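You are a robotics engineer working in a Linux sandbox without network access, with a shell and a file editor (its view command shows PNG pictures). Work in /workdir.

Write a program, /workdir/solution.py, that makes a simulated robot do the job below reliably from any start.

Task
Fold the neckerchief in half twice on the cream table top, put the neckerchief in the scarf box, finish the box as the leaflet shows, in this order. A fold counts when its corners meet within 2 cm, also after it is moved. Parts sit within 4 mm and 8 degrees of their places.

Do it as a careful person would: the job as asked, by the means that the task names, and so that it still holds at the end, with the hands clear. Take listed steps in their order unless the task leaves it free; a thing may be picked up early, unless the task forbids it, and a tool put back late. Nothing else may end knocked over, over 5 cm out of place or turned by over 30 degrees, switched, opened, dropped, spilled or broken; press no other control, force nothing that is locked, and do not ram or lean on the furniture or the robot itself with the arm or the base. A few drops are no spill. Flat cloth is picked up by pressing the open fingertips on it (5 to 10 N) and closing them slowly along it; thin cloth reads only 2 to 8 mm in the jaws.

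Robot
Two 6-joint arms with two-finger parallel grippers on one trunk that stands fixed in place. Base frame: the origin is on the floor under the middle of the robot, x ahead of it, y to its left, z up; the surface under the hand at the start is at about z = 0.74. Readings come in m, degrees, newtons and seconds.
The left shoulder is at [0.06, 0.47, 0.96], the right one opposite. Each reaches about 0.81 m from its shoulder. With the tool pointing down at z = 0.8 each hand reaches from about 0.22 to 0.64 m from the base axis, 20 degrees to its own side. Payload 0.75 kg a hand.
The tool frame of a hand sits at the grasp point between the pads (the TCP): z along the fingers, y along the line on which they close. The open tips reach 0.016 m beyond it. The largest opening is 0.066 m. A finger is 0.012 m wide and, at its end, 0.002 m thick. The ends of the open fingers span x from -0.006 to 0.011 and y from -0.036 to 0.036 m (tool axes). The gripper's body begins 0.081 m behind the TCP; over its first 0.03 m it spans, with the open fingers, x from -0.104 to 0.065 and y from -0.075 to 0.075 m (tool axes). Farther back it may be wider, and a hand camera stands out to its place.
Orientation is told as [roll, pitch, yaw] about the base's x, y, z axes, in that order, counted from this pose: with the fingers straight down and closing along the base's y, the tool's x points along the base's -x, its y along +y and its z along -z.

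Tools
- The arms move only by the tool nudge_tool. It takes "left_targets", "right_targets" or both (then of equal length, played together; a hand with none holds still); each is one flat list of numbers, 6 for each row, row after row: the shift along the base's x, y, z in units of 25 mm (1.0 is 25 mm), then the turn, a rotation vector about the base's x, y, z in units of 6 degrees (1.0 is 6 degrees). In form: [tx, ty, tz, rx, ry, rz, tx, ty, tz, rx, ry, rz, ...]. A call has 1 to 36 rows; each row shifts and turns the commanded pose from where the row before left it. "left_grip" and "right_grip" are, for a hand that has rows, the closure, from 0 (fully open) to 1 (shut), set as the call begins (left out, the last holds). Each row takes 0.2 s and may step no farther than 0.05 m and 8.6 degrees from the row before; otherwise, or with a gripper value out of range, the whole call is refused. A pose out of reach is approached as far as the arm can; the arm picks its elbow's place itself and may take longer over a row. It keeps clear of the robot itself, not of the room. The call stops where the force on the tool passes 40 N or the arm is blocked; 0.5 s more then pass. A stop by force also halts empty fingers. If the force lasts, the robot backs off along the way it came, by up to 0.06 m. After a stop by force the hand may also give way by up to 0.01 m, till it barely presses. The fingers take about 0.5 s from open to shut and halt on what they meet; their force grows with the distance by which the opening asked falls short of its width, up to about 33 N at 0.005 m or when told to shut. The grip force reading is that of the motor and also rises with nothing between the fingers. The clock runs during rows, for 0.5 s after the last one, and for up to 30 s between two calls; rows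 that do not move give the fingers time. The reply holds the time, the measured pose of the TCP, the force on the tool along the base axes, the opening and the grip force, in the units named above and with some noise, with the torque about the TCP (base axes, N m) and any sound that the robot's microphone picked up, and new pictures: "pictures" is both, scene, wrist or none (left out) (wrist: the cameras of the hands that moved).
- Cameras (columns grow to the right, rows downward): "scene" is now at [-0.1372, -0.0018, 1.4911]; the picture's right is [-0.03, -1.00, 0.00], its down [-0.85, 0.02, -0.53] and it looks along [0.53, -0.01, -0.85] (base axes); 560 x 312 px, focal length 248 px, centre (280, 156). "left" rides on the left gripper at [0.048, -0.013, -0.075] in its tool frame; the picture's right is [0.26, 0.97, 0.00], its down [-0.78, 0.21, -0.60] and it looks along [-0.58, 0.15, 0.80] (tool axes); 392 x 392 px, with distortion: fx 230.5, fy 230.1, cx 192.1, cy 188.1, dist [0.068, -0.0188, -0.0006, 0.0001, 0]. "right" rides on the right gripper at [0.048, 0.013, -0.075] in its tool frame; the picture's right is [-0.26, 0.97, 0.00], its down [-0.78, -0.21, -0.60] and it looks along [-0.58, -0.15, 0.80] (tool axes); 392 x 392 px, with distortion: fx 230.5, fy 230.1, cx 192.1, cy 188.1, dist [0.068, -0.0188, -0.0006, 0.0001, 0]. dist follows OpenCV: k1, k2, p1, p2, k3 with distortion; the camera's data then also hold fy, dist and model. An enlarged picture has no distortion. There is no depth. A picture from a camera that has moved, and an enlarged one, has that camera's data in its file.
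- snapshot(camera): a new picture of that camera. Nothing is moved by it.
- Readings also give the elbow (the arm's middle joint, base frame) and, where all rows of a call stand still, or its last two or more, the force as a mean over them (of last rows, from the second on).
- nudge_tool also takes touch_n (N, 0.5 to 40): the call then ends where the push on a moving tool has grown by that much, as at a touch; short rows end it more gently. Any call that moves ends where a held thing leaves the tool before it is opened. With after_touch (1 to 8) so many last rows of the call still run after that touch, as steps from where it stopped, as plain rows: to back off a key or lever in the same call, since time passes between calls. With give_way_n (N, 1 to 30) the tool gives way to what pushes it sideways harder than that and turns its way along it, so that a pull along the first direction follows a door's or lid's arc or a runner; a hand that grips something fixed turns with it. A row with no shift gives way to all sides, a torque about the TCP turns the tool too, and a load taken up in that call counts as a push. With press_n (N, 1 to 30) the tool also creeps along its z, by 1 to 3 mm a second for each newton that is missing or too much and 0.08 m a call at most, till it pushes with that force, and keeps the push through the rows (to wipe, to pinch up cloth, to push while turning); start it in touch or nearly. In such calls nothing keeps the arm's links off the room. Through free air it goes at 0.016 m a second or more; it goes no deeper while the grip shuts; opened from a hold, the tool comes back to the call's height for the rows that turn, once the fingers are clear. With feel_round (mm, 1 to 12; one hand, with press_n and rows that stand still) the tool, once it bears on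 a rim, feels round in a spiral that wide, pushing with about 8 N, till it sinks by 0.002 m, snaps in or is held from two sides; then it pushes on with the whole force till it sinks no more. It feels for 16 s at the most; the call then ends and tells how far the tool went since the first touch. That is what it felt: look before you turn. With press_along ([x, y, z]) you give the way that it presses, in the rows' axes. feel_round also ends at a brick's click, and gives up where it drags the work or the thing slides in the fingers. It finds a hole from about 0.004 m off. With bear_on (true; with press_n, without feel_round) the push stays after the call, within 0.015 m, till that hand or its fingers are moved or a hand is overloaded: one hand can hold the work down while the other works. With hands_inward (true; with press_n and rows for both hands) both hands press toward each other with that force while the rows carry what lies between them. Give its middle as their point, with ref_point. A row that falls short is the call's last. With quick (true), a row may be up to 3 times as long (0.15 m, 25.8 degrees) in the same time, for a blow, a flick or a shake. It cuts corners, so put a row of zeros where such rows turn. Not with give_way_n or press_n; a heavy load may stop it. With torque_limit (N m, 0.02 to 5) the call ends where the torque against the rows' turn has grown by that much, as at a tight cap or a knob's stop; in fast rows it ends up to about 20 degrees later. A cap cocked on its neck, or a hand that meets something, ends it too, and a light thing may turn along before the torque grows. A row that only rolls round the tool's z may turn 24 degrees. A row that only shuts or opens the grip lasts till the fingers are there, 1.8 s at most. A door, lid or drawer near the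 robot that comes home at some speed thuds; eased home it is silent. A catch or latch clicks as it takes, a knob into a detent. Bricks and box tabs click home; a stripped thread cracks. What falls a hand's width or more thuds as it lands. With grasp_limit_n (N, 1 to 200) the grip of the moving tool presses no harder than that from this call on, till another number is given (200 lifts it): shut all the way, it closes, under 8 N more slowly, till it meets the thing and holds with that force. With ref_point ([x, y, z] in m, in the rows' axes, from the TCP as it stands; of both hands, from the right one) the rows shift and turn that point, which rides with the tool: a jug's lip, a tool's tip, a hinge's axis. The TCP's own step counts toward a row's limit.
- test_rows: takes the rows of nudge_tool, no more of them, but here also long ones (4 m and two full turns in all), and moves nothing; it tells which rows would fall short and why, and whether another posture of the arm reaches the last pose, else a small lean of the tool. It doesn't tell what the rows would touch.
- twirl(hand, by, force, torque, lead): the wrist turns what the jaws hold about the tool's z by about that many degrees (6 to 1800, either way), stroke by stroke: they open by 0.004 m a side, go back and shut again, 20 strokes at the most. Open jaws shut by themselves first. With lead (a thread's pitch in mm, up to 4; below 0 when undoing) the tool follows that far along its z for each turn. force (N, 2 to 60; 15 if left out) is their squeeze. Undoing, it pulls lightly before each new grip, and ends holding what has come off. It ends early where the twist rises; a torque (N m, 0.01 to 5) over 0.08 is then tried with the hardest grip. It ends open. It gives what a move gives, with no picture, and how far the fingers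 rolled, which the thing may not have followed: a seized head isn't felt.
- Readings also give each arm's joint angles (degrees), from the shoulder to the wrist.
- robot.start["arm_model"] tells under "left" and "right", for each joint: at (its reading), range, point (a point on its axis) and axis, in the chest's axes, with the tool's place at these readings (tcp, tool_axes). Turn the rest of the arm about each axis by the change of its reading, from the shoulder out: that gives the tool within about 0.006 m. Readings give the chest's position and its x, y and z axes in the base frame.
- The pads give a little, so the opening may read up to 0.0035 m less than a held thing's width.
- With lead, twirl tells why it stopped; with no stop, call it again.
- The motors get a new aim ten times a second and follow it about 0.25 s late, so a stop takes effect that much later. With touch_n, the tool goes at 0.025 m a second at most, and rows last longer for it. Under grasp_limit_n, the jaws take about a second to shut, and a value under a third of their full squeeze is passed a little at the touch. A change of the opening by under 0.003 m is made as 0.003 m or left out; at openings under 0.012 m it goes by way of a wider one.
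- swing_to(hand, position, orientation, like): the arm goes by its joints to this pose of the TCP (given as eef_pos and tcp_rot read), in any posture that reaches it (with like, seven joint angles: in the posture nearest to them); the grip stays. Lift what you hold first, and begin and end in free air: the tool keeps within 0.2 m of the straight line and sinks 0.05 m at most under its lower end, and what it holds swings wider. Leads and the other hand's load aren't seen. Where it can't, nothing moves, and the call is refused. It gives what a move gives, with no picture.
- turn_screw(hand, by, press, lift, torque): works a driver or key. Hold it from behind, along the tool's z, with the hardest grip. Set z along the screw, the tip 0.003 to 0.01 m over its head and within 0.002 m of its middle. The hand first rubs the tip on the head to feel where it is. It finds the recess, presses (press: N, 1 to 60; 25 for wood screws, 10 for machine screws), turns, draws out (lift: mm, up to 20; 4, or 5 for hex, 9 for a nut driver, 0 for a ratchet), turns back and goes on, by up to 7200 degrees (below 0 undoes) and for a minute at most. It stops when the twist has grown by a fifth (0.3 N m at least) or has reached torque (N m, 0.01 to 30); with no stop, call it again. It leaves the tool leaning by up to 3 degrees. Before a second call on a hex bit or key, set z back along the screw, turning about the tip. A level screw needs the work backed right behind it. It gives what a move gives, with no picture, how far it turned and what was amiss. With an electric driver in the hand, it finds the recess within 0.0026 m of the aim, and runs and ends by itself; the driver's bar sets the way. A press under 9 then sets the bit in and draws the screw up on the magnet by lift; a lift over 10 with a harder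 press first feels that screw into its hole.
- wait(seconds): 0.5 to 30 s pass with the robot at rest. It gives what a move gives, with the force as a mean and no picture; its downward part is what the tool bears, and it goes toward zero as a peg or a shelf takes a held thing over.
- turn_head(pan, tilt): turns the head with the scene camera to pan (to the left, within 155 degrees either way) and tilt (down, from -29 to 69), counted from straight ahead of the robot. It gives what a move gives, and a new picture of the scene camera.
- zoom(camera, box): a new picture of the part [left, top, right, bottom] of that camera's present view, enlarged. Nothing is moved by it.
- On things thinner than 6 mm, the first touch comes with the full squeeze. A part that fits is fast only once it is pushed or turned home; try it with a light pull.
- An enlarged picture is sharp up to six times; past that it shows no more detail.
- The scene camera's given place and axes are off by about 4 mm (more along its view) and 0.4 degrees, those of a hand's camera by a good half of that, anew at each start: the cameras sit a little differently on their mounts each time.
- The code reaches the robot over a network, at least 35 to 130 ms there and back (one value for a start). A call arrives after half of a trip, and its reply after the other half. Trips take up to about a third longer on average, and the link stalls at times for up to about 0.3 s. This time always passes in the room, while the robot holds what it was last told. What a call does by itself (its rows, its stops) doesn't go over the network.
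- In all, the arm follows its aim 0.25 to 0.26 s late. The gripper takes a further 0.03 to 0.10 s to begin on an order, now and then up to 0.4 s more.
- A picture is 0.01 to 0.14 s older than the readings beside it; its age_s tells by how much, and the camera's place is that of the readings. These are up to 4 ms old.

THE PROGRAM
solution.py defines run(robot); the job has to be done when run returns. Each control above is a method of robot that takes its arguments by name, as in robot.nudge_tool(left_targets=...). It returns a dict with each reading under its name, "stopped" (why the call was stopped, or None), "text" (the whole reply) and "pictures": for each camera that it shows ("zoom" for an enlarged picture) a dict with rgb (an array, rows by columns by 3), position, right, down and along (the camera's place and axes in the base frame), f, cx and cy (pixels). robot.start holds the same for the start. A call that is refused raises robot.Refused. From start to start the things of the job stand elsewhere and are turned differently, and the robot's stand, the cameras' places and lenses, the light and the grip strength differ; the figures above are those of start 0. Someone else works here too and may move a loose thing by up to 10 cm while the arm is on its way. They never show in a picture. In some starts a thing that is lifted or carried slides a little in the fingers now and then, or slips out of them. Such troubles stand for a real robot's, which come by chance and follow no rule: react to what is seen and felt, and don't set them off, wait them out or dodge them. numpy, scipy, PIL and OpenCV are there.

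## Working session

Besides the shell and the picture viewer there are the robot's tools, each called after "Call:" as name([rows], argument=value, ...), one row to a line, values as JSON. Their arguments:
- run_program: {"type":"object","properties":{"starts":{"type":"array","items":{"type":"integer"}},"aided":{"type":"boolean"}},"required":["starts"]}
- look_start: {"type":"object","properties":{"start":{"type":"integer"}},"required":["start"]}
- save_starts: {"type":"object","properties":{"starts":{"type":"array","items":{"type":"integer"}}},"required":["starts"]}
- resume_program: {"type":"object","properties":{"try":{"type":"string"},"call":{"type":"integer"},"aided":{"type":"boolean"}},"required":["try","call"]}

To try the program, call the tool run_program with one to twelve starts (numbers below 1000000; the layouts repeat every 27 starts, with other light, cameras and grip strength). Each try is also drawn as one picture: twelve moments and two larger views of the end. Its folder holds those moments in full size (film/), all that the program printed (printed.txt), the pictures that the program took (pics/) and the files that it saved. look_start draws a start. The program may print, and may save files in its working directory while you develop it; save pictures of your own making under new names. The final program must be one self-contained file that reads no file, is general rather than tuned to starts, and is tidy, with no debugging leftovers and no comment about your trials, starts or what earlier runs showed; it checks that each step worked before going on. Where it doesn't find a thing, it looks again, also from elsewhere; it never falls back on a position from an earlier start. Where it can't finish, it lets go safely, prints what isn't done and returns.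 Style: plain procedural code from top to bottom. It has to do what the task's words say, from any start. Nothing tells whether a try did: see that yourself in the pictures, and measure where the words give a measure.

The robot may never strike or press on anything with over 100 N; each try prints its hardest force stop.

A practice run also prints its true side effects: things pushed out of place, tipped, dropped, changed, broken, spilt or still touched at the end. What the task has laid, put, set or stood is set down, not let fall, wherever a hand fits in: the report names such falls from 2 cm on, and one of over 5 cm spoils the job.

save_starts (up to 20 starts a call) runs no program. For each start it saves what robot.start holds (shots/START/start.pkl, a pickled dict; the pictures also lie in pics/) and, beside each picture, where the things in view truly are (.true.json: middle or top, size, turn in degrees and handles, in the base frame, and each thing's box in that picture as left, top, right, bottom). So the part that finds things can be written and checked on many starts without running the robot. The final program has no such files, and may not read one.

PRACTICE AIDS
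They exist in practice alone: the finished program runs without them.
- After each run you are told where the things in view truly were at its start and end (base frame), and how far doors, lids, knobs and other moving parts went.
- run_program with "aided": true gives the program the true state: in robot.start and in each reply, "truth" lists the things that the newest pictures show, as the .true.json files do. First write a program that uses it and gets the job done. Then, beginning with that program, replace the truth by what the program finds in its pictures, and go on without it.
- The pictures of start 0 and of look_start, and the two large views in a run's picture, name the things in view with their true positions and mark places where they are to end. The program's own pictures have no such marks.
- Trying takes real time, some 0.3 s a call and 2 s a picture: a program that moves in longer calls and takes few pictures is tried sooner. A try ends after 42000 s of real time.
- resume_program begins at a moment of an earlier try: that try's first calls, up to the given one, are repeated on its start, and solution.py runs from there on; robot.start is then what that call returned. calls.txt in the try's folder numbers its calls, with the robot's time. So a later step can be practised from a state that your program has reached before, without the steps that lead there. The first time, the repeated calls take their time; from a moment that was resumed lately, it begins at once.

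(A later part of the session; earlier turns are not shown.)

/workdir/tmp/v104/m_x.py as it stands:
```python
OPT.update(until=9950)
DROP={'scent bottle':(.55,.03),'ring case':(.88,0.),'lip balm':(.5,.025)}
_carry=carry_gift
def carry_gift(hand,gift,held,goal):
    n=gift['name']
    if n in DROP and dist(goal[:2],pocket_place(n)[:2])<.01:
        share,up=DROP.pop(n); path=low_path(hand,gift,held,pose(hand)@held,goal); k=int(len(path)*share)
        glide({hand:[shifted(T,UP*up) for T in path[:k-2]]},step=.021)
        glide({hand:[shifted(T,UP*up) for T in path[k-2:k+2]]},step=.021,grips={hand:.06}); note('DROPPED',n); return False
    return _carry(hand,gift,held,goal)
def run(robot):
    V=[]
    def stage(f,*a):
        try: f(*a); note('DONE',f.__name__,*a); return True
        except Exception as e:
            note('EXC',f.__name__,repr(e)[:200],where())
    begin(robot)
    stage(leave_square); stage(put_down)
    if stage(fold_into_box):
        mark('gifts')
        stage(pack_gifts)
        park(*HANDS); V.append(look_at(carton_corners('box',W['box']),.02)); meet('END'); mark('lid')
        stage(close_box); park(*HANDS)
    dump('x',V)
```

```bash
cd /workdir; cat dev/p7_cloth.py
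```

```text
# ---------------------------------------------------------------- holding the cloth

CLOTH_SQUEEZE = 7
PINCH_SPAN = 0.045
CORNER_HOLD = np.array([0.031, 0.015])      # along the edge on which the jaws close, and in from it


def holds_cloth(*hands):
    return all(opening(hand) > 0.0012 for hand in hands)


def pinch_choice(hand, xy, way, wish=None):
    """(cost, yaw, lean) of the easiest pinch at xy that closes along `way`; the cost is infinite if there is none."""
    best = (np.inf, 0.0, 0.0)
    out, blocks = outward(hand, xy), np.vstack([[PLATE], carton_blocks("box"), carton_blocks("lid")])
    for yaw in (out + wrap(bearing(way) + side - out) for side in (90, -90)):
        ahead = 1 if abs(yaw - out) < 90 else -1
        for lean in np.array([0, 6, 12, -8, 18, 24, -16, 30, 36]) * ahead:
            T = tool_pose(above(xy, 0.0), yaw, lean)
            if clearance(gripper_points(T, PINCH_SPAN), blocks) > 0.008 and reaches(hand, T, shifted(T, UP * 0.08)):
                best = min(best, (abs(lean) / 15 + abs(yaw - (out if wish is None else wish)) / 90, yaw, lean))
                break
    return best


def hover(spots, aside=0.0):
    """Brings the open hands over their spots (xy, yaw, lean), each from its own side, and has their cameras look."""
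    goals = {hand: tool_pose(above(xy, 0.075), yaw, lean) for hand, (xy, yaw, lean) in spots.items()}
    if aside:
        swing({hand: shifted(T, [0, aside * SIDE[hand], 0.03]) for hand, T in goals.items()})
    swing(goals, grips={hand: JAWS for hand in spots}, rest=2, pictures="wrist")


def close_look(hand, plan, xy, radius=0.09):
    """Where the hand's picture shows the bit of cloth that the plan has at xy; None if it is no longer there."""
    view = hand_view(hand)
    close = cloth_plan(view, xy - 0.12, xy + 0.12)
    points = xy + patch((-radius, radius), (-radius, radius))
    points = points[np.linalg.norm(points - xy, axis=1) < radius]
    shift = np.zeros(2)
    for blur in (0.005, 0.002):
        due = plan_at(plan, points, blur)[0]

        def misses(shift):
            ink, seen = plan_at(close, points + shift, blur)
            return (ink - seen * due) / max(np.linalg.norm(seen * due), 1e-3)
        shift = least_squares(lambda shift: np.r_[misses(shift), 10 * shift], shift, x_scale=1e-3, max_nfev=12).x
    note("close look", hand, shift * 1000, "%.2f" % (misses(shift) ** 2).sum())
    dump("close_" + hand, (view, plan["view"], xy))
    return xy + shift if (misses(shift) ** 2).sum() < 0.6 and np.linalg.norm(shift) < 0.012 else None


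def come_down(goals, span):
    """Lowers the hands to their goals in steps that never go back up, so that the joints' friction keeps its way."""
    for attempt in range(3):
        glide({hand: [shifted(T, UP * 0.04)] for hand, T in goals.items()}, step=0.02, grips=span if isinstance(span, dict) else dict.fromkeys(goals, span))
        for room in (0.029, 0.021, 0.015, 0.01, 0.006, 0.003):
            glide({hand: [shifted(T, UP * min(room, pose(hand)[2, 3] - T[2, 3] - 0.0015))] for hand, T in goals.items()}, step=0.015)
        note("down", [(pose(hand) - T)[:3, 3] * 1000 for hand, T in goals.items()])
        if all(abs((pose(hand) - T)[:2, 3] @ T[:2, 1]) < 0.002 for hand, T in goals.items()):
            break


def press_on(spots, high=0.0, span=PINCH_SPAN, force=7):
    """Presses the open fingertips evenly on the cloth at each spot (xy, yaw, lean)."""
    come_down({hand: tool_pose(above(xy, 0.002 + high), yaw, lean) for hand, (xy, yaw, lean) in spots.items()}, span)
    still(spots, 8, press_n=force, press_along=[0, 0, -1])
    level = {hand: np.r_[0, 0, 0, np.cross(UP, pose(hand)[:3, 1]) * pose(hand)[2, 1]] for hand in spots}
    nudge({hand: [row] + [np.zeros(6)] * 3 for hand, row in level.items()}, press_n=force, press_along=[0, 0, -1])
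    note("pressed", [(tips(hand) - above(spots[hand][0], 0)) * 1000 for hand in spots])
    peek("pressed", spots)


def gather(hands, force=7):
    """Shuts the pressing fingers slowly."""
    still(hands, 10, {hand: 0 for hand in hands}, press_n=force, press_along=[0, 0, -1], grasp_limit_n=CLOTH_SQUEEZE)
    stuck = [hand for hand in hands if opening(hand) > 0.0055]
    if stuck:
        note("stuck", [opening(hand) for hand in hands])
        still(stuck, 5, dict.fromkeys(stuck, 0), press_n=force, grasp_limit_n=CLOTH_SQUEEZE + 2)
    note("pinched", [(hand, opening(hand)) for hand in hands])
    peek("pinched", hands)


def pinch(spots, high=0.0, span=PINCH_SPAN, force=7):
    """Pinches the cloth at each spot (xy, yaw, lean) and lifts a little; tells whether the hands have it."""
    press_on(spots, high, span, force)
    gather(list(spots), force)
    lift(spots, 0.04)
    note("lifted", [opening(hand) for hand in spots])
    return holds_cloth(*spots) and all(opening(hand) < 0.007 for hand in spots)


def leaning_poses(hand, points):
    """Tool poses for (x, y, height, yaw) of the fingertips, leaning outward as far as the reach asks for."""
    leans = [0]
    for *xy, height, yaw in points:
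        out = outward(hand, xy)             # the motors' aim lies above and beyond the sagging hand
        poses = ((lean, tool_pose(above(xy, height), yaw, lean, out)) for lean in range(max(leans[-1] - 8, 0), 110, 4))
        leans.append(next((lean for lean, T in poses if reaches(hand, T, shifted(T, np.r_[0.012 * heading(out), 0.025]), margin=5)), None))
        if leans[-1] is None:
            raise Trouble(f"the {hand} arm cannot carry the cloth to {np.round([*xy, height], 2)}")
    leans, steps = np.array(leans[1:]), np.arange(len(points))
    leans = (leans - 6 * abs(steps[:, None] - steps)).max(1)
    leans = np.convolve(np.pad(leans, 1, "edge"), [0.25, 0.5, 0.25], "valid")
    return [tool_pose(above(xy, height), yaw, lean, outward(hand, xy)) for (*xy, height, yaw), lean in zip(points, leans)]


def haul(paths, brisk=False, **options):
    """Takes the fingertips through (x, y, height, yaw); tells whether the cloth is still in them."""
    points = {hand: [np.r_[tips(hand) - UP * W["table"], yaw_of(hand)]] for hand in paths}
    for goals in zip(*paths.values()):
        count = int(max(max(dist(points[hand][-1][:3], goal[:3]) / 0.03, abs(points[hand][-1][3] - goal[3]) / 6)
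                        for hand, goal in zip(paths, goals))) + 1
        for hand, goal in zip(paths, goals):
            points[hand] += list(np.linspace(points[hand][-1], goal, count + 1)[1:])
    for hand, way in points.items():        # the wrist does not roll all the way round
        for point in way[1:]:
            point[3] = np.clip(point[3], outward(hand, point) - 160, outward(hand, point) + 160)
    poses = {hand: leaning_poses(hand, way[1:]) for hand, way in points.items()}
    if brisk:
        glide({hand: way[::-3][::-1] for hand, way in poses.items()}, 0.125, quick=True, **options)
    else:
        glide(poses, 0.046, **options)
    note("haul", [((tips(hand) - above(way[-1], way[-1][2])) * 1000).round() for hand, way in points.items()], [opening(hand) for hand in paths])
    return holds_cloth(*paths) and all(dist(tips(hand), above(way[-1], way[-1][2])) < 0.05 for hand, way in points.items())


def haul_both(path, half, yaws, **options):
    """Takes both hands, `half` to either side of the cloth's middle line, through (x, height)."""
    return haul({hand: [(x, cloth_middle() + SIDE[hand] * half, height, yaws[hand]) for x, height in path] for hand in HANDS},
                **options)


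def let_go(*hands):
    """Opens the hands and draws them back from the cloth."""
    still(hands, 3, dict.fromkeys(hands, 0.035))
    glide({hand: [shifted(pose(hand), -0.07 * pose(hand)[:3, 2])] for hand in hands}, step=0.015)


def put_down():
    """Lays what the hands still hold of the cloth on the middle of the table, and parks them."""
    holding = [hand for hand in HANDS if holds_cloth(hand) and opening(hand) < 0.015 and tips(hand)[2] > W["table"] + 0.05]
    for hand in HANDS:
        if hand not in holding and tips(hand)[2] < W["table"] + 0.06:
            still([hand], 3, {hand: max(opening(hand), 0.035)})
    park(*(hand for hand in HANDS if hand not in holding))
    if holding:
        half = min(dist(tips("left"), tips("right")) / 2, 0.15) if len(holding) == 2 else 0.05
        try:
            haul({hand: [(x, cloth_middle() + SIDE[hand] * half, height, np.clip(yaw_of(hand), -135, 135))
                         for x, height in ((0.36, np.clip(tips(hand)[2] - W["table"], 0.15, 0.3)), (0.46, 0.04))] for hand in holding})
        finally:
            let_go(*holding)
            park(*holding)


# ---------------------------------------------------------------- spreading the cloth

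def hold_on(hand, sheet, u, doubt):
    """A hold on the sheet's first edge, at the length u along it."""
    xy, corner = on_sheet(sheet, (u, CORNER_HOLD[1])), bool(u < CLOTH / 2)
    inward = bearing(unit(sheet[2]) + corner * unit(sheet[1]))
    cost, yaw, lean = pinch_choice(hand, xy, sheet[1], inward + SIDE[hand] * 40)
    return {"hand": hand, "spot": (xy, yaw, lean), "corner": corner, "cost": cost + doubt,
            "twist": SIDE[hand] * 40 + wrap(yaw - inward - SIDE[hand] * 40)}


def corner_holds(hand, plan, sheets):
    """Holds at flat corners, closing along each sheet's first edge."""
    near = patch((0.006, 0.065), (0.006, 0.03))
    return [hold_on(hand, sheet, CORNER_HOLD[0], 4 * (print_misses(plan, sheet, near, 0.002) ** 2).sum()) for sheet in sheets]


def single_holds(hands, plan, worth, borders=True):
    """Holds on a single layer, the best first. worth(xy) tells how well a place suits; below zero it does not."""
    corners = [way for sheet, _ in find_corners(plan, 0.42) if worth(sheet[0]) > 0 for way in (sheet, flipped(sheet))]
    edges = [(sheet, 3 + 8 * miss - worth(xy)) for sheet, miss in (find_borders(plan) if borders else [])
             for xy in [on_sheet(sheet, (CLOTH / 2, 0))] if worth(xy) > 0]
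    holds = [hold for hand in hands for hold in corner_holds(hand, plan, corners)]
    holds += [hold_on(hand, sheet, CLOTH / 2, doubt) for hand in hands for sheet, doubt in sorted(edges, key=lambda edge: edge[1])[:12]]
    return sorted((hold for hold in holds if hold["cost"] < np.inf), key=lambda hold: hold["cost"])


def take_hold(plan, hold, thickest=0.003):
    """Pinches the cloth at a hold; lets go again if more than one layer has come along."""
    hand, (xy, yaw, lean) = hold["hand"], hold["spot"]
    dump("tip", (plan["view"], [], hold["spot"]))
    note("HOLD", hand, "corner" * hold["corner"], xy, "%.0f %.0f cost %.1f twist %.0f" % (yaw, lean, hold["cost"], hold["twist"]))
    hover({hand: hold["spot"]})
    xy = close_look(hand, plan, xy, 0.04)
    if xy is not None and pinch({hand: (xy, yaw, lean)}, 0.002) and opening(hand) < thickest:
        return True
    if xy is not None:
        lift([hand], -0.025)
        let_go(hand)
    park(hand)
    return False


def table_end():
    """An x at which cloth hangs down in front of the table. Drawn up over the edge from there, it cannot tuck under."""
    return 0.175 + ahead()


def trail_tip(hold, turned):
    """Lets the cloth hang from one hold and draws it onto the table, so that its farthest corner trails. Gives the way to that."""
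    hand, side = hold["hand"], SIDE[hold["hand"]]
    start, end = np.array([table_end(), -side * 0.07]), np.array([0.59 + ahead(), side * 0.19])
    yaw = hold["twist"] - side * (148 - turned)
    path = [(*tips(hand)[:2], 0.3, yaw_of(hand)), (0.3, -side * 0.02, 0.55, yaw), (*start, 0.55, yaw)]
    if haul({hand: path}, rest=5) and haul({hand: [(*start, 0.4, yaw), (*(start + end) / 2, 0.37, yaw), (*end, 0.27, yaw)]}, rest=1):
        return unit(start - end)
    return None


def trail_corner(holds, half):
    """Lets the cloth hang from two holds and draws it onto the table. Gives a hold on a corner that trails there and is
    a neighbour of one that is held, with the plan; or None."""
    yaws = {hand: hold["twist"] - SIDE[hand] * 90 for hand, hold in holds.items()}
    near = table_end()
    if not haul_both([(0.42, 0.3), (0.3, 0.44), (near, 0.44)], half, yaws, rest=5):
        return None, None
    oc("hang0")
    if not haul_both([(near, 0.22), (near + 0.2, 0.19), (near + 0.42, 0.07)], half, yaws, rest=1):
        return None, None
    plan = see_cloth()
    dump("trail", plan["view"])
    meet("TRAILED")
    sheets, found = [way for sheet, _ in find_corners(plan, 0.42) for way in (sheet, flipped(sheet))], []
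    for keeper in (hand for hand in HANDS if holds[hand]["corner"]):
        for sheet in sheets:
            way = tips(keeper)[:2] - sheet[0]
            if 0.25 < np.linalg.norm(way) < 0.4 and unit(way) @ unit(sheet[1]) > 0.9:
                along, across = corner_holds(OTHER[keeper], plan, [sheet, flipped(sheet)])
                found += [along, {**across, "cost": across["cost"] + 2}]
    return min((hold for hold in found if hold["cost"] < np.inf), key=lambda hold: hold["cost"], default=None), plan


def hang_by_two_corners(plan, attempt):
    """From any heap: gets a corner into each hand, two that are neighbours. Gives the holds, or None.

    Hung from a point of its edge, the cloth ends in a corner; hung from that point and that corner, in a neighbour of it.
    """
    middle = np.median(W["cloth"], axis=0)
    choices = single_holds(HANDS, plan, lambda xy: 10 * dist(xy, middle))
    choices = [hold for k, hold in enumerate(choices) if all(dist(hold["spot"][0], other["spot"][0]) > 0.025 for other in choices[:k])]
    if not choices:
        return fetch_cloth(attempt)
    first = choices[attempt % min(len(choices), 3)]
    if not take_hold(plan, first, 0.003 + 0.001 * attempt):
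        return None
    for turned in (0, 50, -40, 90, 0):
        hand, other = first["hand"], OTHER[first["hand"]]
        way = trail_tip(first, turned)
        if way is None:
            return None
        plan = see_cloth()
        dump("trail", plan["view"])
        meet("TRAILED")
        last = ((plan["low"] + cloth_outline(plan)[0] * plan["cell"]) @ way).max()
        choices = single_holds([other], plan, lambda xy: 20 * (xy @ way - last + 0.1), first["corner"] or turned == 90)
        if not choices or not take_hold(plan, choices[0]):
            continue
        mark("PC")
        holds = {hand: first, other: choices[0]}
        half = dist(tips("left"), tips("right")) / 2
        hold, plan = trail_corner(holds, half)
        if hold is None and holds_cloth(*HANDS):
            hold, plan = trail_corner(holds, half - 0.03)
        if not holds_cloth(*HANDS):
            return None
        free = (hand if holds[other]["corner"] else other) if hold is None else hold["hand"]
        first = holds[OTHER[free]]
        let_go(free)
        if hold is not None and take_hold(plan, hold):
            return {free: hold, OTHER[free]: first}
        park(free)
    return None


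def pull_taut(most):
    """Takes the hands apart up to this distance, but gives way as soon as the cloth holds them back. Gives half the distance."""
    def apart(step):
        nudge({hand: [[0, SIDE[hand] * step / 2, 0, 0, 0, 0], np.zeros(6)] for hand in HANDS})
        return tips("left")[1] - tips("right")[1]
    widths = [apart(0.012)]
    while widths[-1] < most - 0.008 and len(widths) < 12:
        widths.append(apart(0.012))
        if widths[-1] - widths[-2] < 0.006:
            widths.append(apart(-0.026))
            break
    note("taut", np.array(widths) * 1000)
    return widths[-1] / 2


LAY_TOWARD = [(0.15, 0.325), (0.28, 0.3), (0.46, 0.25), (0.62, 0.2), (0.76, 0.15), (0.87, 0.1), (0.95, 0.05), (1.0, 0.018)]
LAY_AWAY = [(0.0, 0.29), (0.28, 0.27), (0.6, 0.2), (0.84, 0.11), (0.96, 0.05), (1.0, 0.028)]        # share of the way and height


def lay_flat(length, yaws, toward):
    """Lets the cloth hang taut from two holds on one edge, `length` apart at the most, and lays it out.

    The cloth has to trail on the side on which it leaves the fingers, toward the robot or away, or the held hem ends rolled over.
    """
    x = np.clip((tips("left")[0] + tips("right")[0]) / 2, 0.36, 0.48)
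    if not haul_both([(x, 0.15), (x, 0.39)], length / 2 - 0.045, yaws):
        return
    half = pull_taut(length)
    reach = shoulder("left")[0] + np.sqrt(0.7 ** 2 - (shoulder("left")[1] + abs(cloth_middle()) - half) ** 2)
    start, end = (min(reach, 0.655 + ahead()), 0.262 + ahead()) if toward else (table_end(), min(reach, 0.635 + ahead()))
    if haul_both([(start, 0.39), (start, 0.365)] if toward else [(0.3, 0.47), (start, 0.47)], half, yaws, rest=6):
        oc("hang1")
        mark("hang1")
        path = [(start + share * (end - start), height) for share, height in (LAY_TOWARD if toward else LAY_AWAY)]
        if haul_both(path, half, yaws, brisk=toward, rest=2):
            let_go(*HANDS)
```

```bash
cd /workdir; cat dev/p7b_fold.py
```

```text
# ---------------------------------------------------------------- folding

MIDDLE_HOLD = np.array([CLOTH / 2, 0.014])
MIDDLE_PATCHES = [patch((CLOTH / 2 - half, CLOTH / 2 + half), (0.006, depth)) for half, depth in ((0.06, 0.15), (0.09, 0.18), (0.045, 0.21))]


def ahead():
    """How much farther off than usual the table begins."""
    return max(W["near"] - 0.222, 0.0)


def edge_middle(plan, edge):
    """The sheet at the middle of an edge, set along it by the dots and by the stripe's length from the corners."""
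    sheet, stripe = edge[3, 0], 0.0172
    middle = on_sheet(sheet, (CLOTH / 2, stripe))
    fits = [fit_print(plan, sheet, uv) for uv in MIDDLE_PATCHES]
    shifts = [0.0] + [(on_sheet(fit, (CLOTH / 2, stripe)) - middle) @ sheet[1] for fit, miss in fits if miss < 0.15]
    for first, way in ((0, 1), (6, -1)):
        if all((i, 0) in edge for i in range(first, 3, way)):
            points = [on_sheet(edge[i, 0], (NODES[i] - way * (NODES[0] - stripe) * (i == first), stripe)) for i in range(first, 3 + way, way)]
            shifts.append(way * (CLOTH / 2 - stripe - sum(map(dist, points, points[1:]))))
    note("middle", np.array(shifts) * 1000)
    return np.vstack([sheet[0] + np.median(shifts) * sheet[1], sheet[1:]])


def pinch_pair(plan, spots):
    """Both hands pinch their spots (xy, yaw, lean), after a close look."""
    hover(spots)
    seen = {hand: close_look(hand, plan, spot[0]) for hand, spot in spots.items()}
    return all(xy is not None for xy in seen.values()) and pinch({hand: (seen[hand], *spots[hand][1:]) for hand in spots})


def middle_spots(plan, edges):
    """Pinches (xy, yaw, lean) for both hands at the middles of two opposite edges; None if there are none."""
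    choices = []
    for pair in zip(edges, edges[2:] + edges[:2]):
        if all((3, 0) in edge for edge in pair) and pair[0][3, 0][2] @ heading(-90) > 0.6:
            sheets = {hand: edge_middle(plan, edge) for hand, edge in zip(HANDS, pair)}
            spots, total = {}, 0
            for hand, sheet in sheets.items():
                xy = on_sheet(sheet, MIDDLE_HOLD)
                cost, yaw, lean = pinch_choice(hand, xy, sheet[1], bearing(sheet[2]))
                spots[hand], total = (xy, yaw, lean), total + cost
            choices.append((total, spots))
    cost, spots = min(choices, key=lambda choice: choice[0], default=(np.inf, None))
    return spots if cost < 4 else None


def bar_poses(grips, x, y, height, line, rolls, toes=(0, 0)):
    """The hands' poses at the ends of a fold that runs from the right hand to the left one in the direction `line`.

    grips: each hand's distance from the fold's middle and its yaw from `line`.
    rolls: the hands' turns about the fold; toes: their leans toward its middle.
    """
    poses = {}
    for hand, roll, toe in zip(HANDS, np.broadcast_to(rolls, 2), toes):
        half, yaw = grips[hand]
        point = above(np.array([x, y]) + SIDE[hand] * half * heading(line), height)
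        R = turn(np.append(-np.radians(roll) * heading(line), 0)) @ tool_pose(point, line + yaw, -SIDE[hand] * toe, line)[:3, :3]
        poses[hand] = frame(point - TIP * R[:, 2], R)
    return poses


def fold_pose(xy, height, line, roll, toe):
    """The right hand's pose on a fold that it holds alone."""
    return bar_poses(dict.fromkeys(HANDS, (0.0, 180)), *xy, height, line, roll, (0, toe))["right"]


def carry_bar(grips, path, step=0.03, **options):
    """Takes the fold through (x, y, height, line, rolls, toes); tells whether it has got there and is still held."""
    poses = [bar_poses(grips, *point) for point in path]
    glide({hand: [both[hand] for both in poses] for hand in HANDS}, step, **options)
    note("bar", [((pose(hand) - poses[-1][hand])[:3, 3] * 1000).round() for hand in HANDS], [opening(hand) for hand in HANDS])
    return holds_cloth(*HANDS) and all(gap(pose(hand), poses[-1][hand])[0] < 0.04 for hand in HANDS)


def lay_bar(grips, path, tag):
    """Lets the cloth hang still at the path's first point, then lays it down briskly, so that its hems do not tuck under."""
    if not carry_bar(grips, path[:1], rest=8):
        return False
    oc("hang" + tag)
    mark("hang" + tag)
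    return carry_bar(grips, path[1:], 0.125, quick=True, rest=1)


def leave_fold(*hands):
    still(hands, 3, dict.fromkeys(hands, 0.02))
    glide({hand: [shifted(pose(hand), -0.03 * pose(hand)[:3, 2]), shifted(pose(hand), -0.05 * pose(hand)[:3, 2] + 0.04 * UP)]
           for hand in hands}, step=0.012)


FIRST_LAY = [(0.59, 0.185, 95), (0.51, 0.165, 100), (0.435, 0.13, 95), (0.393, 0.09, 78), (0.373, 0.055, 60), (0.361, 0.03, 46),
             (0.355, 0.016, 36)]


def first_fold(plan, spots):
    """Lifts the cloth by the middles of two edges, so that it hangs double, and lays it down toward the robot."""
    if not pinch_pair(plan, spots):
        return False
    left, right = (spots[hand][0] for hand in HANDS)
    middle, line = (left + right) / 2, wrap(bearing(left - right) - 90) + 90
    grips = {hand: (0.182, 180 * round((yaw - line) / 180)) for hand, (_, yaw, _) in spots.items()}
    out, y = ahead(), W["fold line"]
    lay = [(x + out, y, height, 90, roll, (-5, -5)) for x, height, roll in FIRST_LAY]
    if not carry_bar(grips, [(*middle, 0.12, line, 0), (*middle, 0.24, line, 10), (0.48 + out, y, 0.25, 90, 24), (0.55 + out, y, 0.24, 90, 70), lay[0]]):
        return False
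    if not lay_bar(grips, lay, "A"):
        return False
    carry_bar(grips, [(0.32 + out, y, 0.014, 90, 18), (0.262 + out, y, 0.014, 90, 0)], 0.015)
    meet("laidA")
    leave_fold(*HANDS)
    return True


def cloth_ends(plan, start, way):
    """How far the cloth goes on from a point in this way."""
    filled = cloth_outline(plan)[1].astype(np.float32)
    steps = np.arange(0, 0.25, 0.001)
    inside = map_coordinates(filled, ((start + steps[:, None] * unit(way) - plan["low"]) / plan["cell"]).T, order=1)
    return float(steps[np.argmax(np.r_[inside[:-1], 0] < 0.5)])


def edge_step(plan, xy, way):
    """How far from xy, in this way, the upper layer ends (told by its stripe), the lowest one, and the fingers begin."""
    steps = np.arange(-0.035, 0.03, 0.0005)
    points = xy + steps[:, None, None] * way + np.linspace(-0.03, 0.03, 61)[:, None] * [-way[1], way[0]]
    ink, red, dark = (map_coordinates(plan[part].astype(np.float32), np.moveaxis((points - plan["low"]) / plan["cell"], -1, 0), order=1)
                      for part in ("ink", "red", "dark"))
    white = np.clip(ink[:, 18:-18].mean(1) - 0.3, 0, 1) * (abs(steps + 0.0172) < 0.009)
    last = steps[red[:, 18:-18].mean(1) > 0.5].max(initial=steps[0])
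    dark = cv2.connectedComponents((dark > 0.3).astype(np.uint8))[1]
    dark = (dark > 0) & np.isin(dark, dark[-20:])
    fingers = [steps[side.any(1)].min(initial=steps[-1]) for side in np.array_split(dark, 2, 1)]
    return float(white @ steps / max(white.sum(), 1e-6)) + 0.0172, float(last), float(np.mean(fingers))


def pinch_step(plan, xy, out):
    """The right hand pinches both layers at their open edge. On two free layers it would take only the upper one.

    So the leaning tips stand on the strip by which the lower layer juts out, and its ridge lifts the upper one into the pads.
    """
    yaw, aim = bearing(out), 0.009
    lean = next((lean for lean in (30, 34, 38) if reaches("right", tool_pose(above(xy + out * 0.02, 0.0), yaw, lean))), 42)
    hover({"right": (xy, yaw, lean)})
    xy = close_look("right", plan, xy)
    for _ in range(4 * (xy is not None)):
        press_on({"right": (xy + out * aim, yaw, lean)}, 0.005)
        view = hand_view("right")
        top, low, fingers = edge_step(cloth_plan(view, xy - 0.06, xy + 0.06, cell=0.001), xy, out)
        miss = fingers - min((top + low) / 2 - 0.001, top + 0.003)
        dump("step", (view, xy, out))
        note("step", np.array([top, low, fingers, miss]) * 1000)
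        if low - top < 0.003:
            break
        if abs(miss) < 0.0018:
            gather(["right"])
            return holds_cloth("right")
        aim -= np.clip(miss, -0.008, 0.008)
    return False


# Way still to go, height, rolls and toes.
SECOND_LAY = [(0.235, 0.195, 78, (12, 15)), (0.155, 0.17, 82, (12, 15)), (0.08, 0.13, 78, (14, 15)), (0.038, 0.09, (56, 70), (14, 15)),
              (0.018, 0.055, (34, 62), (12, 13)), (0.006, 0.03, (16, 56), (10, 11)), (0.0, 0.018, (6, 50), (10, 10))]


def second_lay(y):
    """The way of a fold that runs away from the robot at y: it is turned aslant, where both hands can roll back, and laid."""
    *end, line = (np.interp(y, (-0.075, -0.045, 0.047), values)
                  for values in ((0.39, 0.387, 0.355), (-0.08, -0.045, 0.025), (123, 130, 137)))
    return [(*(end + way * heading(line - 90)), height, line, rolls, toes) for way, height, rolls, toes in SECOND_LAY]


def second_fold(plan, rim, spine, out):
    """Lifts the doubled cloth by the middles of its open edge and of its fold, and lays it down again."""
    if not pinch_step(plan, rim, out):
        return False
    yaw, aside = bearing(out), 41 + 250 * rim[1]
    glide({"right": [fold_pose(tips("right")[:2], 0.016, yaw + 180, aside, 8)]}, step=0.01, rest=1)
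    xy = spine + out * 0.011
    lean = next((lean for lean in (0, 4) if reaches("left", tool_pose(above(xy, 0.0), yaw, lean))), 8)
    hover({"left": (xy, yaw, lean)}, 0.1)
    seen = close_look("left", plan, xy)
    press_on({"left": (xy if seen is None else seen, yaw, lean)}, 0.002)
    length = dist(tips("left")[:2], tips("right")[:2])
    gather(["left"])
    note("length", length)
    mark("heldB")
    if not holds_cloth(*HANDS):
        return False
    grips = dict.fromkeys(HANDS, (length / 2, 180))
    middle, lay = (tips("left") + tips("right"))[:2] / 2, second_lay(W["fold line"])
    if not carry_bar(grips, [(*middle, 0.06, yaw + 180, (0, aside), (lean, 8)), (*(middle + [0.005, 0.01]), 0.13, 180, (-5, aside + 10), (4, 8)),
                             (*(middle + [0.02, 0.025]), 0.22, 170, (0, aside + 20), (5, 10)),
                             (*lay[1][:2], 0.23, lay[0][3] + 5, (40, 68), (10, 15)), (*lay[0][:2], 0.22, *lay[0][3:]), lay[0]]):
        return False
    if not lay_bar(grips, lay, "B"):
        return False
    meet("laidB")
    mark("laidB")
    leave_square()
    return True


def leave_square():
    """Lets go of the square, drawn round a little so that its closed corner lies well clear of the robot."""
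    leave_fold("left")
    *_, line, (_, roll), (_, toe) = second_lay(W["fold line"])[-1]
    glide({"right": [fold_pose(tips("right")[:2] + 0.07 * heading(line - 145), 0.016, line + 18, roll - 14, toe)]}, step=0.012)
    leave_fold("right")


SCOOP_SPAN = 0.034


def scoop_pose(xy, way, lean):
    """The pose in which the lower fingertip stands on the table at xy and points this way."""
    T = tool_pose(above(xy, 0.0), way + 90, lean, way)
    return shifted(T, (SCOOP_SPAN / 2 + 0.002) * T[:3, 1] * np.sign(T[2, 1]) + 0.002 * UP)


def scoop(target, inward):
    """The right hand slides one finger under the cloth as far as `target`, about in the direction `inward`, and shuts."""
    blocks = blocks_but("cloth")
    for lean, way in ((lean, inward + by) for lean in (45, 35) for by in (0, -10, 10, -20, 20, -30, 30, -40)):
        over = tool_pose(above(target - 0.02 * heading(way), 0.1), way + 90, 20, way)
        start, end = scoop_pose(target - 0.044 * heading(way), way, lean), scoop_pose(target, way, lean)
        if (outward("right", target) - way > 20 and clearance(gripper_points(start, SCOOP_SPAN), blocks) > 0.018
                and reaches("right", over) and reaches("right", over, shifted(start, UP * 0.06), start, end, margin=-0.1)):
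            break
    else:
        raise Trouble("the folded neckerchief cannot be reached")
    swing({"right": over}, grips={"right": SCOOP_SPAN})
    come_down({"right": start}, SCOOP_SPAN)
    still(["right"], 6, press_n=3, press_along=[0, 0, -1])
    note("scoop", target, inward, way, lean, (pose("right") - start)[:3, 3] * 1000)
    peek("scoop", ["right"])
    step = np.r_[(end - pose("right"))[:2, 3] / 16, 0, 0, 0, 0]
    nudge({"right": [step] * 16 + [np.zeros(6)] * 2}, press_n=3, press_along=[0, 0, -1])
    note("slid", (pose("right") - end)[:3, 3] * 1000)
    peek("slid", ["right"])
    still(["right"], 10, {"right": 0}, press_n=3, press_along=[0, 0, -1], grasp_limit_n=8)
    note("scooped", opening("right"))
    lift(["right"], 0.02)
    note("raised", opening("right"))
    return holds_cloth("right")


TRAIL = 0.14                                # the square swings round behind the hand like a trailer of this length
BOX_WAY = [(0.04, 0.08), (0.04, 0.045), (-0.055, -0.051)]       # this and the next are in the box's frame
COMPARTMENT, COMPARTMENT_HALF, BOX_FLOOR = np.array([-0.029, 0.0]), 0.123, 0.004


def overhang(plan, corner, way, across):
    """How far lower layers jut out in this way at a corner of the upper one."""
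    outline = plan["low"] + cloth_outline(plan)[0] * plan["cell"] - corner
    outline = outline[(abs(outline @ unit(across)) < 0.03) & (outline @ unit(way) > -0.03)]
    return float(np.percentile(outline @ unit(way), 90)) if len(outline) else np.inf


def share_covered(plan):
    return cloth_outline(plan)[1].sum() * (plan["cell"] / CLOTH) ** 2


def square_in_box():
    """Of a cloth that lies well folded at the box: the shift that would centre it, and its turn from the walls. Otherwise None."""
    view = look_at(carton_corners("box", W["box"]), 0.02)
    plan = cloth_plan(view, W["box"][:2] - [0.2, 0.2], W["box"][:2] + [0.16, 0.22], BOX_FLOOR + 0.003)
    dump("boxed", view)
    sheets = flat_part(plan, [sheet for sheet, _ in find_corners(plan, 0.5)])
    if (0, 0) not in sheets or len(sheets) < 3 or share_covered(plan) > 0.32:
        return None
    corner, u, v = sheets[0, 0]
    juts = overhang(plan, corner, -u, v), overhang(plan, corner, -v, u)
    sheet = sheets.get((1, 1), sheets[0, 0])
    shift = apply(flat_frame(W["box"]), [*COMPARTMENT, 0])[:2] - on_sheet(sheet, (CLOTH / 4, CLOTH / 4))
    turned = wrap(bearing(sheet[1] + sheet[2]) - 45 - W["box"][2], 90)
    note("IN BOX", np.array(juts) * 1000, len(sheets), share_covered(plan), shift * 1000, turned)
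    return (shift, turned) if max(juts) < 0.018 else None


def draw_into_box(trailing):
    """The right hand draws the square, whose middle lies in the direction `trailing` from it, over the box's wall.

    It never pushes the cloth, and the last stretch, across the compartment, turns the square in line with the walls.
    """
    box, xy = flat_frame(W["box"]), tips("right")[:2]
    twist, path = yaw_of("right") - trailing, []
    goals = apply(box, np.c_[BOX_WAY, np.zeros(len(BOX_WAY))])[:, :2]
    for goal in goals:
        while dist(xy, goal) > 0.008 and len(path) < 120:
            turned = np.clip(wrap(bearing(xy - goal) - trailing), -75, 75)
            xy = xy - 0.01 * heading(trailing + turned)
            trailing += np.degrees(0.01 / TRAIL * np.sin(np.radians(turned)))
            to_wall = apply(np.linalg.inv(box), [*xy, 0])[1] - SHAPES["box"][0][1]
            height = min(np.interp(to_wall, (0.03, 0.13), (0.075, 0.03)), np.interp(dist(xy, goals[-1]), (0, 0.15), (0.028, 0.075)))
            yaw = np.clip(trailing + twist, *outward("right", xy) + np.array([-155, 155]))
            path.append((*xy, height, yaw))
    path = leaning_poses("right", path[1::2] + path[-1:])
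    note("draw", len(path), trailing)
    for part in (path[:1], path[1:]):
        glide({"right": part}, step=0.021, rest=1)
        if not holds_cloth("right") or gap(pose("right"), part[-1])[0] > 0.03:
            return
    square = square_in_box()
    shift = 0.025 * unit(goals[-1] - goals[-2]) if square is None else square[0]
    xy = np.clip(apply(np.linalg.inv(box), [*(tips("right")[:2] + shift), 0])[:2], (-0.1, -0.098), (0.0, 0.0))
    glide({"right": [tool_pose(above(apply(box, [*xy, 0]), 0.022), yaw)]}, step=0.01, rest=1)
    still(["right"], 3, {"right": 0.02})
    lift(["right"], 0.08)
```

```bash
cd /workdir; cat dev/p7c_job.py dev/p8_dev.py dev/x_util.py dev/m_u.py dev/m_x.py dev/m_all.py
```

```text
# ---------------------------------------------------------------- the neckerchief, from the heap into the box

def edge_holds(plan, corner, corners):
    """Where the edge that begins at a flat corner can be pinched: (length from the corner, sheet)."""
    holds = [(CORNER_HOLD[0], corner)] + follow_edge(plan, corner)
    for other in corners:
        way = unit(other[0] - corner[0])
        if 0.3 < dist(other[0], corner[0]) < 0.41 and other[2] @ corner[2] > 0.5 and min(corner[1] @ way, -other[1] @ way) > 0.8:
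            return holds + [(CLOTH - CORNER_HOLD[0], np.array([on_sheet(other, (CLOTH, 0)), -other[1], other[2]]))]
    return holds


def edge_pair(plan, corners):
    """Pinches (xy, yaw, lean) for both hands on one edge, as far apart as can be, with the length of edge between them
    and the way in which the cloth lies from it; None if there are none."""
    ways, best = [way for sheet in corners for way in (sheet, flipped(sheet))], (0.2, None)
    for corner in ways:
        holds = edge_holds(plan, corner, ways)
        if holds[-1][0] - holds[0][0] < best[0]:
            continue
        pinches = {hand: [(u, xy, *pinch_choice(hand, xy, sheet[1], wrap(bearing(sheet[1]) - 90, 180)))
                          for u, sheet in holds for xy in [on_sheet(sheet, (u, CORNER_HOLD[1]))]] for hand in HANDS}
        for u, left, cost, *left_grip in pinches["left"]:
            for v, right, more, *right_grip in pinches["right"]:
                score = abs(u - v) - 0.008 * (cost + more) + 0.03 * (unit(left - right)[1] - 1)
                if score > best[0] and left[1] > right[1] and dist(left, right) > 0.19:
                    best = score, ({"left": (left, *left_grip), "right": (right, *right_grip)}, abs(u - v), corner[2])
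    return best[1]


def spread_by_edge(plan, spots, length, inward):
    if pinch_pair(plan, spots):
        line = bearing(spots["left"][0] - spots["right"][0])
        yaws = {hand: 180 * round((yaw + 90 - line) / 180) for hand, (_, yaw, _) in spots.items()}
        note("edge pair", length, line, yaws)
        lay_flat(length + 0.01, yaws, inward @ heading(line - 90) > 0)


def spread_from_heap(plan, attempt):
    holds = hang_by_two_corners(plan, attempt)
    if holds is not None:
        lay_flat(CLOTH - 0.052, {hand: hold["twist"] - SIDE[hand] * 45 for hand, hold in holds.items()}, True)


def cloth_astray():
    """Whether much of the cloth lies on the box or the lid, or away from the middle of the table."""
    cartons = np.vstack([carton_blocks(name) for name in SHAPES])
    return len(W["cloth"]) > 0 and np.mean([abs(xy[1] - cloth_middle()) > 0.3 or xy[0] > 0.7 or clearance([above(xy, 0.0)], cartons) < 0
                                            for xy in W["cloth"]]) > 0.3


def fetch_cloth(attempt):
    """Pinches the cloth where it lies, clear of the box's walls, and lifts it to the middle of the table."""
    middle, box = np.median(W["cloth"], axis=0), flat_frame(W["box"])
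    hand = "right" if middle[1] < cloth_middle() else "left"
    in_box = np.abs(apply(np.linalg.inv(box), np.c_[W["cloth"], np.zeros(len(W["cloth"]))])[:, :2] - [-0.029, 0]).max(1) < 0.085
    for k in np.argsort(np.linalg.norm(W["cloth"] - middle, axis=1))[attempt % 3:]:
        xy, way = W["cloth"][k], W["box"][2] + 45 * (attempt % 4 // 2) + 90 * (attempt % 2)
        cost, yaw, lean = (0, wrap(way, 180), 0) if in_box[k] and hand == "right" else pinch_choice(hand, xy, heading(way))
        if cost < 3:
            hover({hand: (xy, yaw, lean)})
            if pinch({hand: (xy, yaw, lean)}, 0.008):
                haul({hand: [(*xy, 0.25, yaw), (*(xy + unit(shoulder(hand)[:2] - xy) * 0.05), 0.42, yaw),
                             (0.36, cloth_middle() + SIDE[hand] * 0.1, 0.4, outward(hand, (0.36, 0)))]})
            return


def fold_point(plan, sheets, i):
    """Where the i-th line of nodes goes round the fold, and how much longer the print makes the half under it."""
    j = max(j for k, j in sheets if k == i and j < 3)
    inner = on_sheet(sheets[i, j], NODES[[i, j]])
    rest = cloth_ends(plan, inner, sheets[i, j][2])
    point = inner + unit(sheets[i, j][2]) * rest
    return point, CLOTH - NODES[j] - rest - dist(point, on_sheet(sheets[i, 0], (NODES[i], 0)))


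def read_fold(plan, edges):
    """Of a cloth that is well folded once: the middles of its open edge and of its fold, and the way from the fold to
    that edge. Otherwise None."""
    for edge in edges:
        if all(node in edge for node in ((0, 0), (3, 0), (6, 0), (3, 2))) and edge[3, 0][2][0] < -0.9 and 0.45 < share_covered(plan) < 0.58:
            for i, u, side in ((0, 0, -1), (6, CLOTH, 1)):
                sheet = edge[i, 0]
                corner, out, aside = on_sheet(sheet, (u, 0)), -sheet[2], side * sheet[1]
                step, shear, longer = overhang(plan, corner, out, aside), overhang(plan, corner, aside, out), fold_point(plan, edge, i)[1]
                note("ONCE", np.array([step, shear, longer]) * 1000)
                if not (-0.002 < step < 0.013 and shear < 0.01 and -0.005 < longer < 0.026):
                    return None
            sheet = edge_middle(plan, edge)
            return on_sheet(sheet, (CLOTH / 2, 0)), fold_point(plan, edge, 3)[0], heading(bearing(sheet[1] * np.sign(sheet[1][1])) - 90)
    return None


def read_square(plan, sheets):
    """Of a cloth that is well folded twice: its sheets, told so that v runs toward the last fold. Otherwise None."""
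    if not all(node in sheets for node in ((0, 0), (0, 1), (1, 0), (1, 1))) or not 0.21 < share_covered(plan) < 0.31:
        return None
    turned = {(j, i): flipped(sheet) for (i, j), sheet in sheets.items()}
    sheets, turned = sorted((sheets, turned), key=lambda told: told[1, 1][2] @ heading(40))
    corner, u, v = sheets[0, 0]
    juts = overhang(plan, corner, -u, v), overhang(plan, corner, -v, u)
    longer = fold_point(plan, sheets, 1)[1], fold_point(plan, turned, 1)[1]
    note("TWICE", np.array([*juts, *longer]) * 1000, share_covered(plan))
    return sheets if max(juts) < 0.013 and -0.015 < longer[0] < 0.022 and -0.014 < longer[1] < 0.026 else None


def box_square(plan, sheets, attempt):
    """Takes the square next to its closed corner, which stands a little off the table, and draws it into the box."""
    sheet = sheets.get((2, 2), sheets[1, 1])
    inner = on_sheet(sheet, (CLOTH / 2 - (0.031, 0.019, 0.049)[attempt % 3], 0.15))
    target = inner + unit(sheet[2]) * (cloth_ends(plan, inner, sheet[2]) - 0.014)
    box = locate_carton("box")[0]
    W["box"] = W["box"] if box is None else box
    if scoop(target, bearing(-sheet[1] - sheet[2])):
        draw_into_box(bearing(on_sheet(sheet, (CLOTH / 4, CLOTH / 4)) - target))


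def cloth_boxed():
    """Whether the cloth lies folded in its compartment."""
    inside = [clearance([above(xy, 0.0)], carton_blocks("box")) < 0 for xy in W["cloth"]]
    square = square_in_box() if np.sum(inside) > 0.6 * len(inside) else None
    if square is None:
        return False
    meet("BOXED")
    shift, turned = square
    return CLOTH / 4 * abs(heading(turned)).sum() + abs(shift @ flat_frame(W["box"])[:2, :2]).max() < COMPARTMENT_HALF + 0.035


def next_step(attempt, done):
    """Looks at the cloth and gives what comes next for it: a function and its arguments. `done` lists the earlier steps."""
    def fresh(step, times=2):
        return done[-times:] != [step] * times
    if cloth_astray():
        return fetch_cloth, attempt
    plan = see_cloth()
    corners = [sheet for sheet, _ in find_corners(plan, 0.4)]
    edges = by_edges(flat_part(plan, corners))
    note("NODES", len(corners), len(edges[0]))
    true_state(plan)  # DEV
    square = read_square(plan, edges[0]) if fresh(box_square, 4) else None
    if square is not None:
        return box_square, plan, square, done.count(box_square)
    fold = read_fold(plan, edges) if fresh(second_fold) else None
    if fold is not None:
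        return second_fold, plan, *fold
    spots = middle_spots(plan, edges) if fresh(first_fold) and len(edges[0]) >= (40 if done[-1:] == [spread_by_edge] else 44) else None
    if spots is not None:
        return first_fold, plan, spots
    pair = edge_pair(plan, corners) if fresh(spread_by_edge, 3) else None
    if pair is not None:
        return spread_by_edge, plan, *pair
    return spread_from_heap, plan, done[-3:].count(spread_from_heap)


def fold_into_box():
    done = []
    for attempt in range(20):
        try:
            clear_the_table()
            mark("look")
            if cloth_boxed():
                return
            step, *arguments = next_step(attempt, done)
            if W["reply"]["time_s"] > OPT["until"] or len(done) >= OPT["steps"]: break  # DEV
            done.append(step)
            note("STEP", step.__name__)
            step(*arguments)
        except (Trouble, W["robot"].Refused) as trouble:
            note("TROUBLE", trouble, where())
            unload()
        put_down()
    raise Trouble("the neckerchief is not folded and in the box")


# ======== development only
import pickle, base64, zlib, time
np.set_printoptions(precision=3, suppress=True, linewidth=200)
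LOG = open("log.txt", "w")
CALLS = [0]
def note(*a):
    print("%.0f #%d" % (W["reply"]["time_s"], CALLS[0]), *a, file=LOG, flush=True)
class Tap:
    def __init__(self, robot): self._r = robot; self.start = robot.start; self.Refused = robot.Refused
    def __getattr__(self, name):
        def call(**kw):
            r = getattr(self._r, name)(**kw); CALLS[0] += 1
            if r.get("truth"):
                for t in r["truth"]: TRUTH[t["name"] + ("" if "centre" in t else " top")] = t
            if r.get("stopped") and "as much as was asked" not in r["stopped"] or "short" in r["text"]:
                note("!!", name, r.get("stopped"), [l for l in r["text"].split("\n") if "short" in l])
            for l in r["text"].split("\n"):
                if "sound" in l or "hear" in l: note("~~", l)
            return r
        return call
TRUTH = {}
def mark(name):
    if "MOCK" in globals(): return
    pickle.dump(({k: v for k, v in W.items() if k != "robot" and isinstance(k, str)}, CALLS[0]), open("mark_%03d_%s.pkl" % (CALLS[0], name), "wb"))
    note("MARK", name, CALLS[0])
def dump(name, obj):
    pickle.dump((obj, {k: v for k, v in W.items() if k != "robot" and isinstance(k, str)}, dict(TRUTH)), open("%03d_%s.pkl" % (CALLS[0], name), "wb"))
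def begin(robot):
    if STATE:
        st = robot.start
        key = min(STATE, key=lambda k: abs(k[-1] - st.get("time_s", k[-1])) + (np.abs(np.array(k[:-1]) - st["left_joint angles"]).sum() if "left_joint angles" in st else 0))
        state, n = pickle.loads(zlib.decompress(base64.b64decode(STATE[key])))
        W.update(state); W["robot"] = Tap(robot); CALLS[0] = n; W["reply"]["pictures"] = {}
        if "left_eef_pos" in robot.start: W["reply"] = robot.start
        note("resumed", n, list(st)[:6]); look()
        return False
    W.update(robot=Tap(robot), reply=robot.start, table=0.74, scene={"mount": np.eye(4)})
    load_arms(robot.start)
    return True
def oc(tag=''):
    look()
    if 'neckerchief' not in TRUTH: return None
    t=TRUTH['neckerchief']; note(tag,np.array(t['own_corners']).ravel(),t['lies_open']); return np.array(t['own_corners'])
def st(tag,h):
    r=W['reply']; note(tag,tips(h),r[h+'_ft_force'],r[h+'_grip_width'],r[h+'_gripper_force'])
PEEK=[0]
def peek(tag,hands):
    if PEEK[0]:
        for h in hands: dump("peek_%s_%s"%(tag,h),hand_view(h))
def meet(tag):
    c=oc(tag)
    if c is not None:
        d=sorted((round(1000*dist(c[i],c[j])),i,j) for i in range(4) for j in range(i)); note(tag,'MEET',d[:2],'max',d[-1][0])
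    return c
OFFSET={'left':0,'right':0}
def hanging(tag):
    c=oc()
    if c is None: return
    for h in HANDS:
        t=tips(h); k=np.argsort(abs(c[:,1]-t[1]))[:2]; note(tag,h,k,[(c[i]-t)*1000 for i in sorted(k)])
OPT={}
import os
def pick(options):
    k=len(os.listdir('/workdir/runs')); note('PICK',k,options[k%len(options)]); return options[k%len(options)]
C0=[None]
def drawn(tag):
    c=oc()
    if c is not None and C0[0] is not None: note('DRAWN',tag,((c-C0[0])[:,1]*1000).round())
SHOTS=[]
def where():
    import traceback, sys
    return '<'.join(f.name for f in traceback.extract_tb(sys.exc_info()[2])[::-1])
def true_state(plan):
    c=meet('STATE'); dump('state',plan['view'])
    if c is None: return 'open'
    d=sorted(dist(c[i],c[j]) for i in range(4) for j in range(i))
    if d[-1]<.02: return 'twice'
    o=TRUTH['neckerchief']['lies_open']
    if d[1]<.02 and .34<d[2] and d[-1]<.42 and .42<o<.58: return 'once'
    return 'open'
def zone(V, c=(.42, 0), b=.25): V.append(look_at([above(c, 0)], b))
def brief(tag,h,t0):
    r=W['reply']
    note(tag,'dt %.1f'%(r['time_s']-t0),'z %.4f'%tips(h)[2],'tilt %.1f %.1f'%tuple(np.degrees(pose(h)[2,[1,0]])),'fz',r[h+'_ft_force'][2],'w',r[h+'_grip_width'],'F',r[h+'_gripper_force'])
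def crop(v): return {'rgb':cv2.resize(v['rgb'][10:290,56:336],(312,312))}
def guarded(f):
    def run(robot):
        V=[]; begin(robot)
        try: f(V)
        except Exception as e:
            import traceback; note('EXC',' | '.join(l.strip() for l in traceback.format_exc().split('\n') if '~' not in l and '^' not in l)[-420:])
        dump('x',V)
    return run
OPT.update(until=650,steps=3)
def run(robot):
    V=[]
    def stage(f,*a):
        try: f(*a); note('DONE',f.__name__,*a); return True
        except Exception as e:
            note('EXC',f.__name__,repr(e)[:200],where())
            try: put_down()
            except Exception as e: note('EXC2',repr(e)[:200],where())
    if begin(robot) and not stage(calibrate): return
    stage(fold_into_box)
    if 'MOCK' not in globals(): W['robot'].turn_head(pan=0,tilt=-25)
def fling(path,half,yaws,**options):
    poses={}
    for hand in HANDS:
        keys=[np.r_[tips(hand)-UP*W['table'],yaws[hand]]]+[np.array([x,cloth_middle()+SIDE[hand]*half,h,yaws[hand]]) for x,h in path]
        poses[hand]=leaning_poses(hand,[p for a,b in zip(keys,keys[1:]) for p in np.linspace(a,b,4)[1:]])[2::3]
    t=W['reply']['time_s']; glide(poses,.149,quick=True,**options); note('fling took',W['reply']['time_s']-t,[tips(h) for h in HANDS])
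def track(n):
    for k in range(n):
        r=W['robot'].snapshot(camera='scene')
        if 'neckerchief' in TRUTH: c=np.array(TRUTH['neckerchief']['own_corners']); note('T',r.get('time_s'),r['pictures']['scene'].get('age_s'),c[[0,3]][:,[0,2]].ravel(),c[[1,2]][:,[0,2]].mean(0),TRUTH['neckerchief']['centre'])
def run(robot):
    V=[]; begin(robot)
    try:
        if 'MOCK' in globals(): half,yaws=.15,{'left':0,'right':0}
        else:
            plan=see_cloth(); corners=[s for s,_ in find_corners(plan,.4)]; near=sorted(corners,key=lambda s:s[0][0])[:2]
            spots,length,inward=edge_pair(plan,near); pinch_pair(plan,spots)
            line=bearing(spots["left"][0]-spots["right"][0]); yaws={hand:180*round((yaw+90-line)/180) for hand,(_,yaw,_) in spots.items()}; note(length,line,yaws)
            haul_both([(.36,.15),(.36,.39)],length/2-.04,yaws); half=pull_taut(length+.01)
        haul_both([(.3,.39)],half,yaws,rest=10); note('HY',half,yaws); W['hy']=half,yaws; mark('hung'); track(2)
        fling([(.44,.39),(.58,.39)],half,yaws); track(9)
        haul_both([(.64,.39)],half,yaws,rest=10); track(1)
        fling([(.5,.39),(.36,.39)],half,yaws); track(9)
    except Exception as e: note('EXC',repr(e),where())
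    dump('x',V)
OPT.update(until=950)
def run(robot):
    V=[]
    def stage(f,*a):
        try: f(*a); note('DONE',f.__name__,*a); return True
        except Exception as e:
            note('EXC',f.__name__,repr(e)[:200],where())
            try: put_down()
            except Exception as e: note('EXC2',repr(e)[:200],where())
    if begin(robot) and not stage(calibrate): return
    if stage(fold_into_box) or not cloth_astray():
        mark('gifts')
        stage(pack_gifts)
        park(*HANDS); V.append(look_at(carton_corners('box',W['box']),.02)); meet('END'); mark('lid')
        stage(close_box); park(*HANDS)
    dump('x',V)
```

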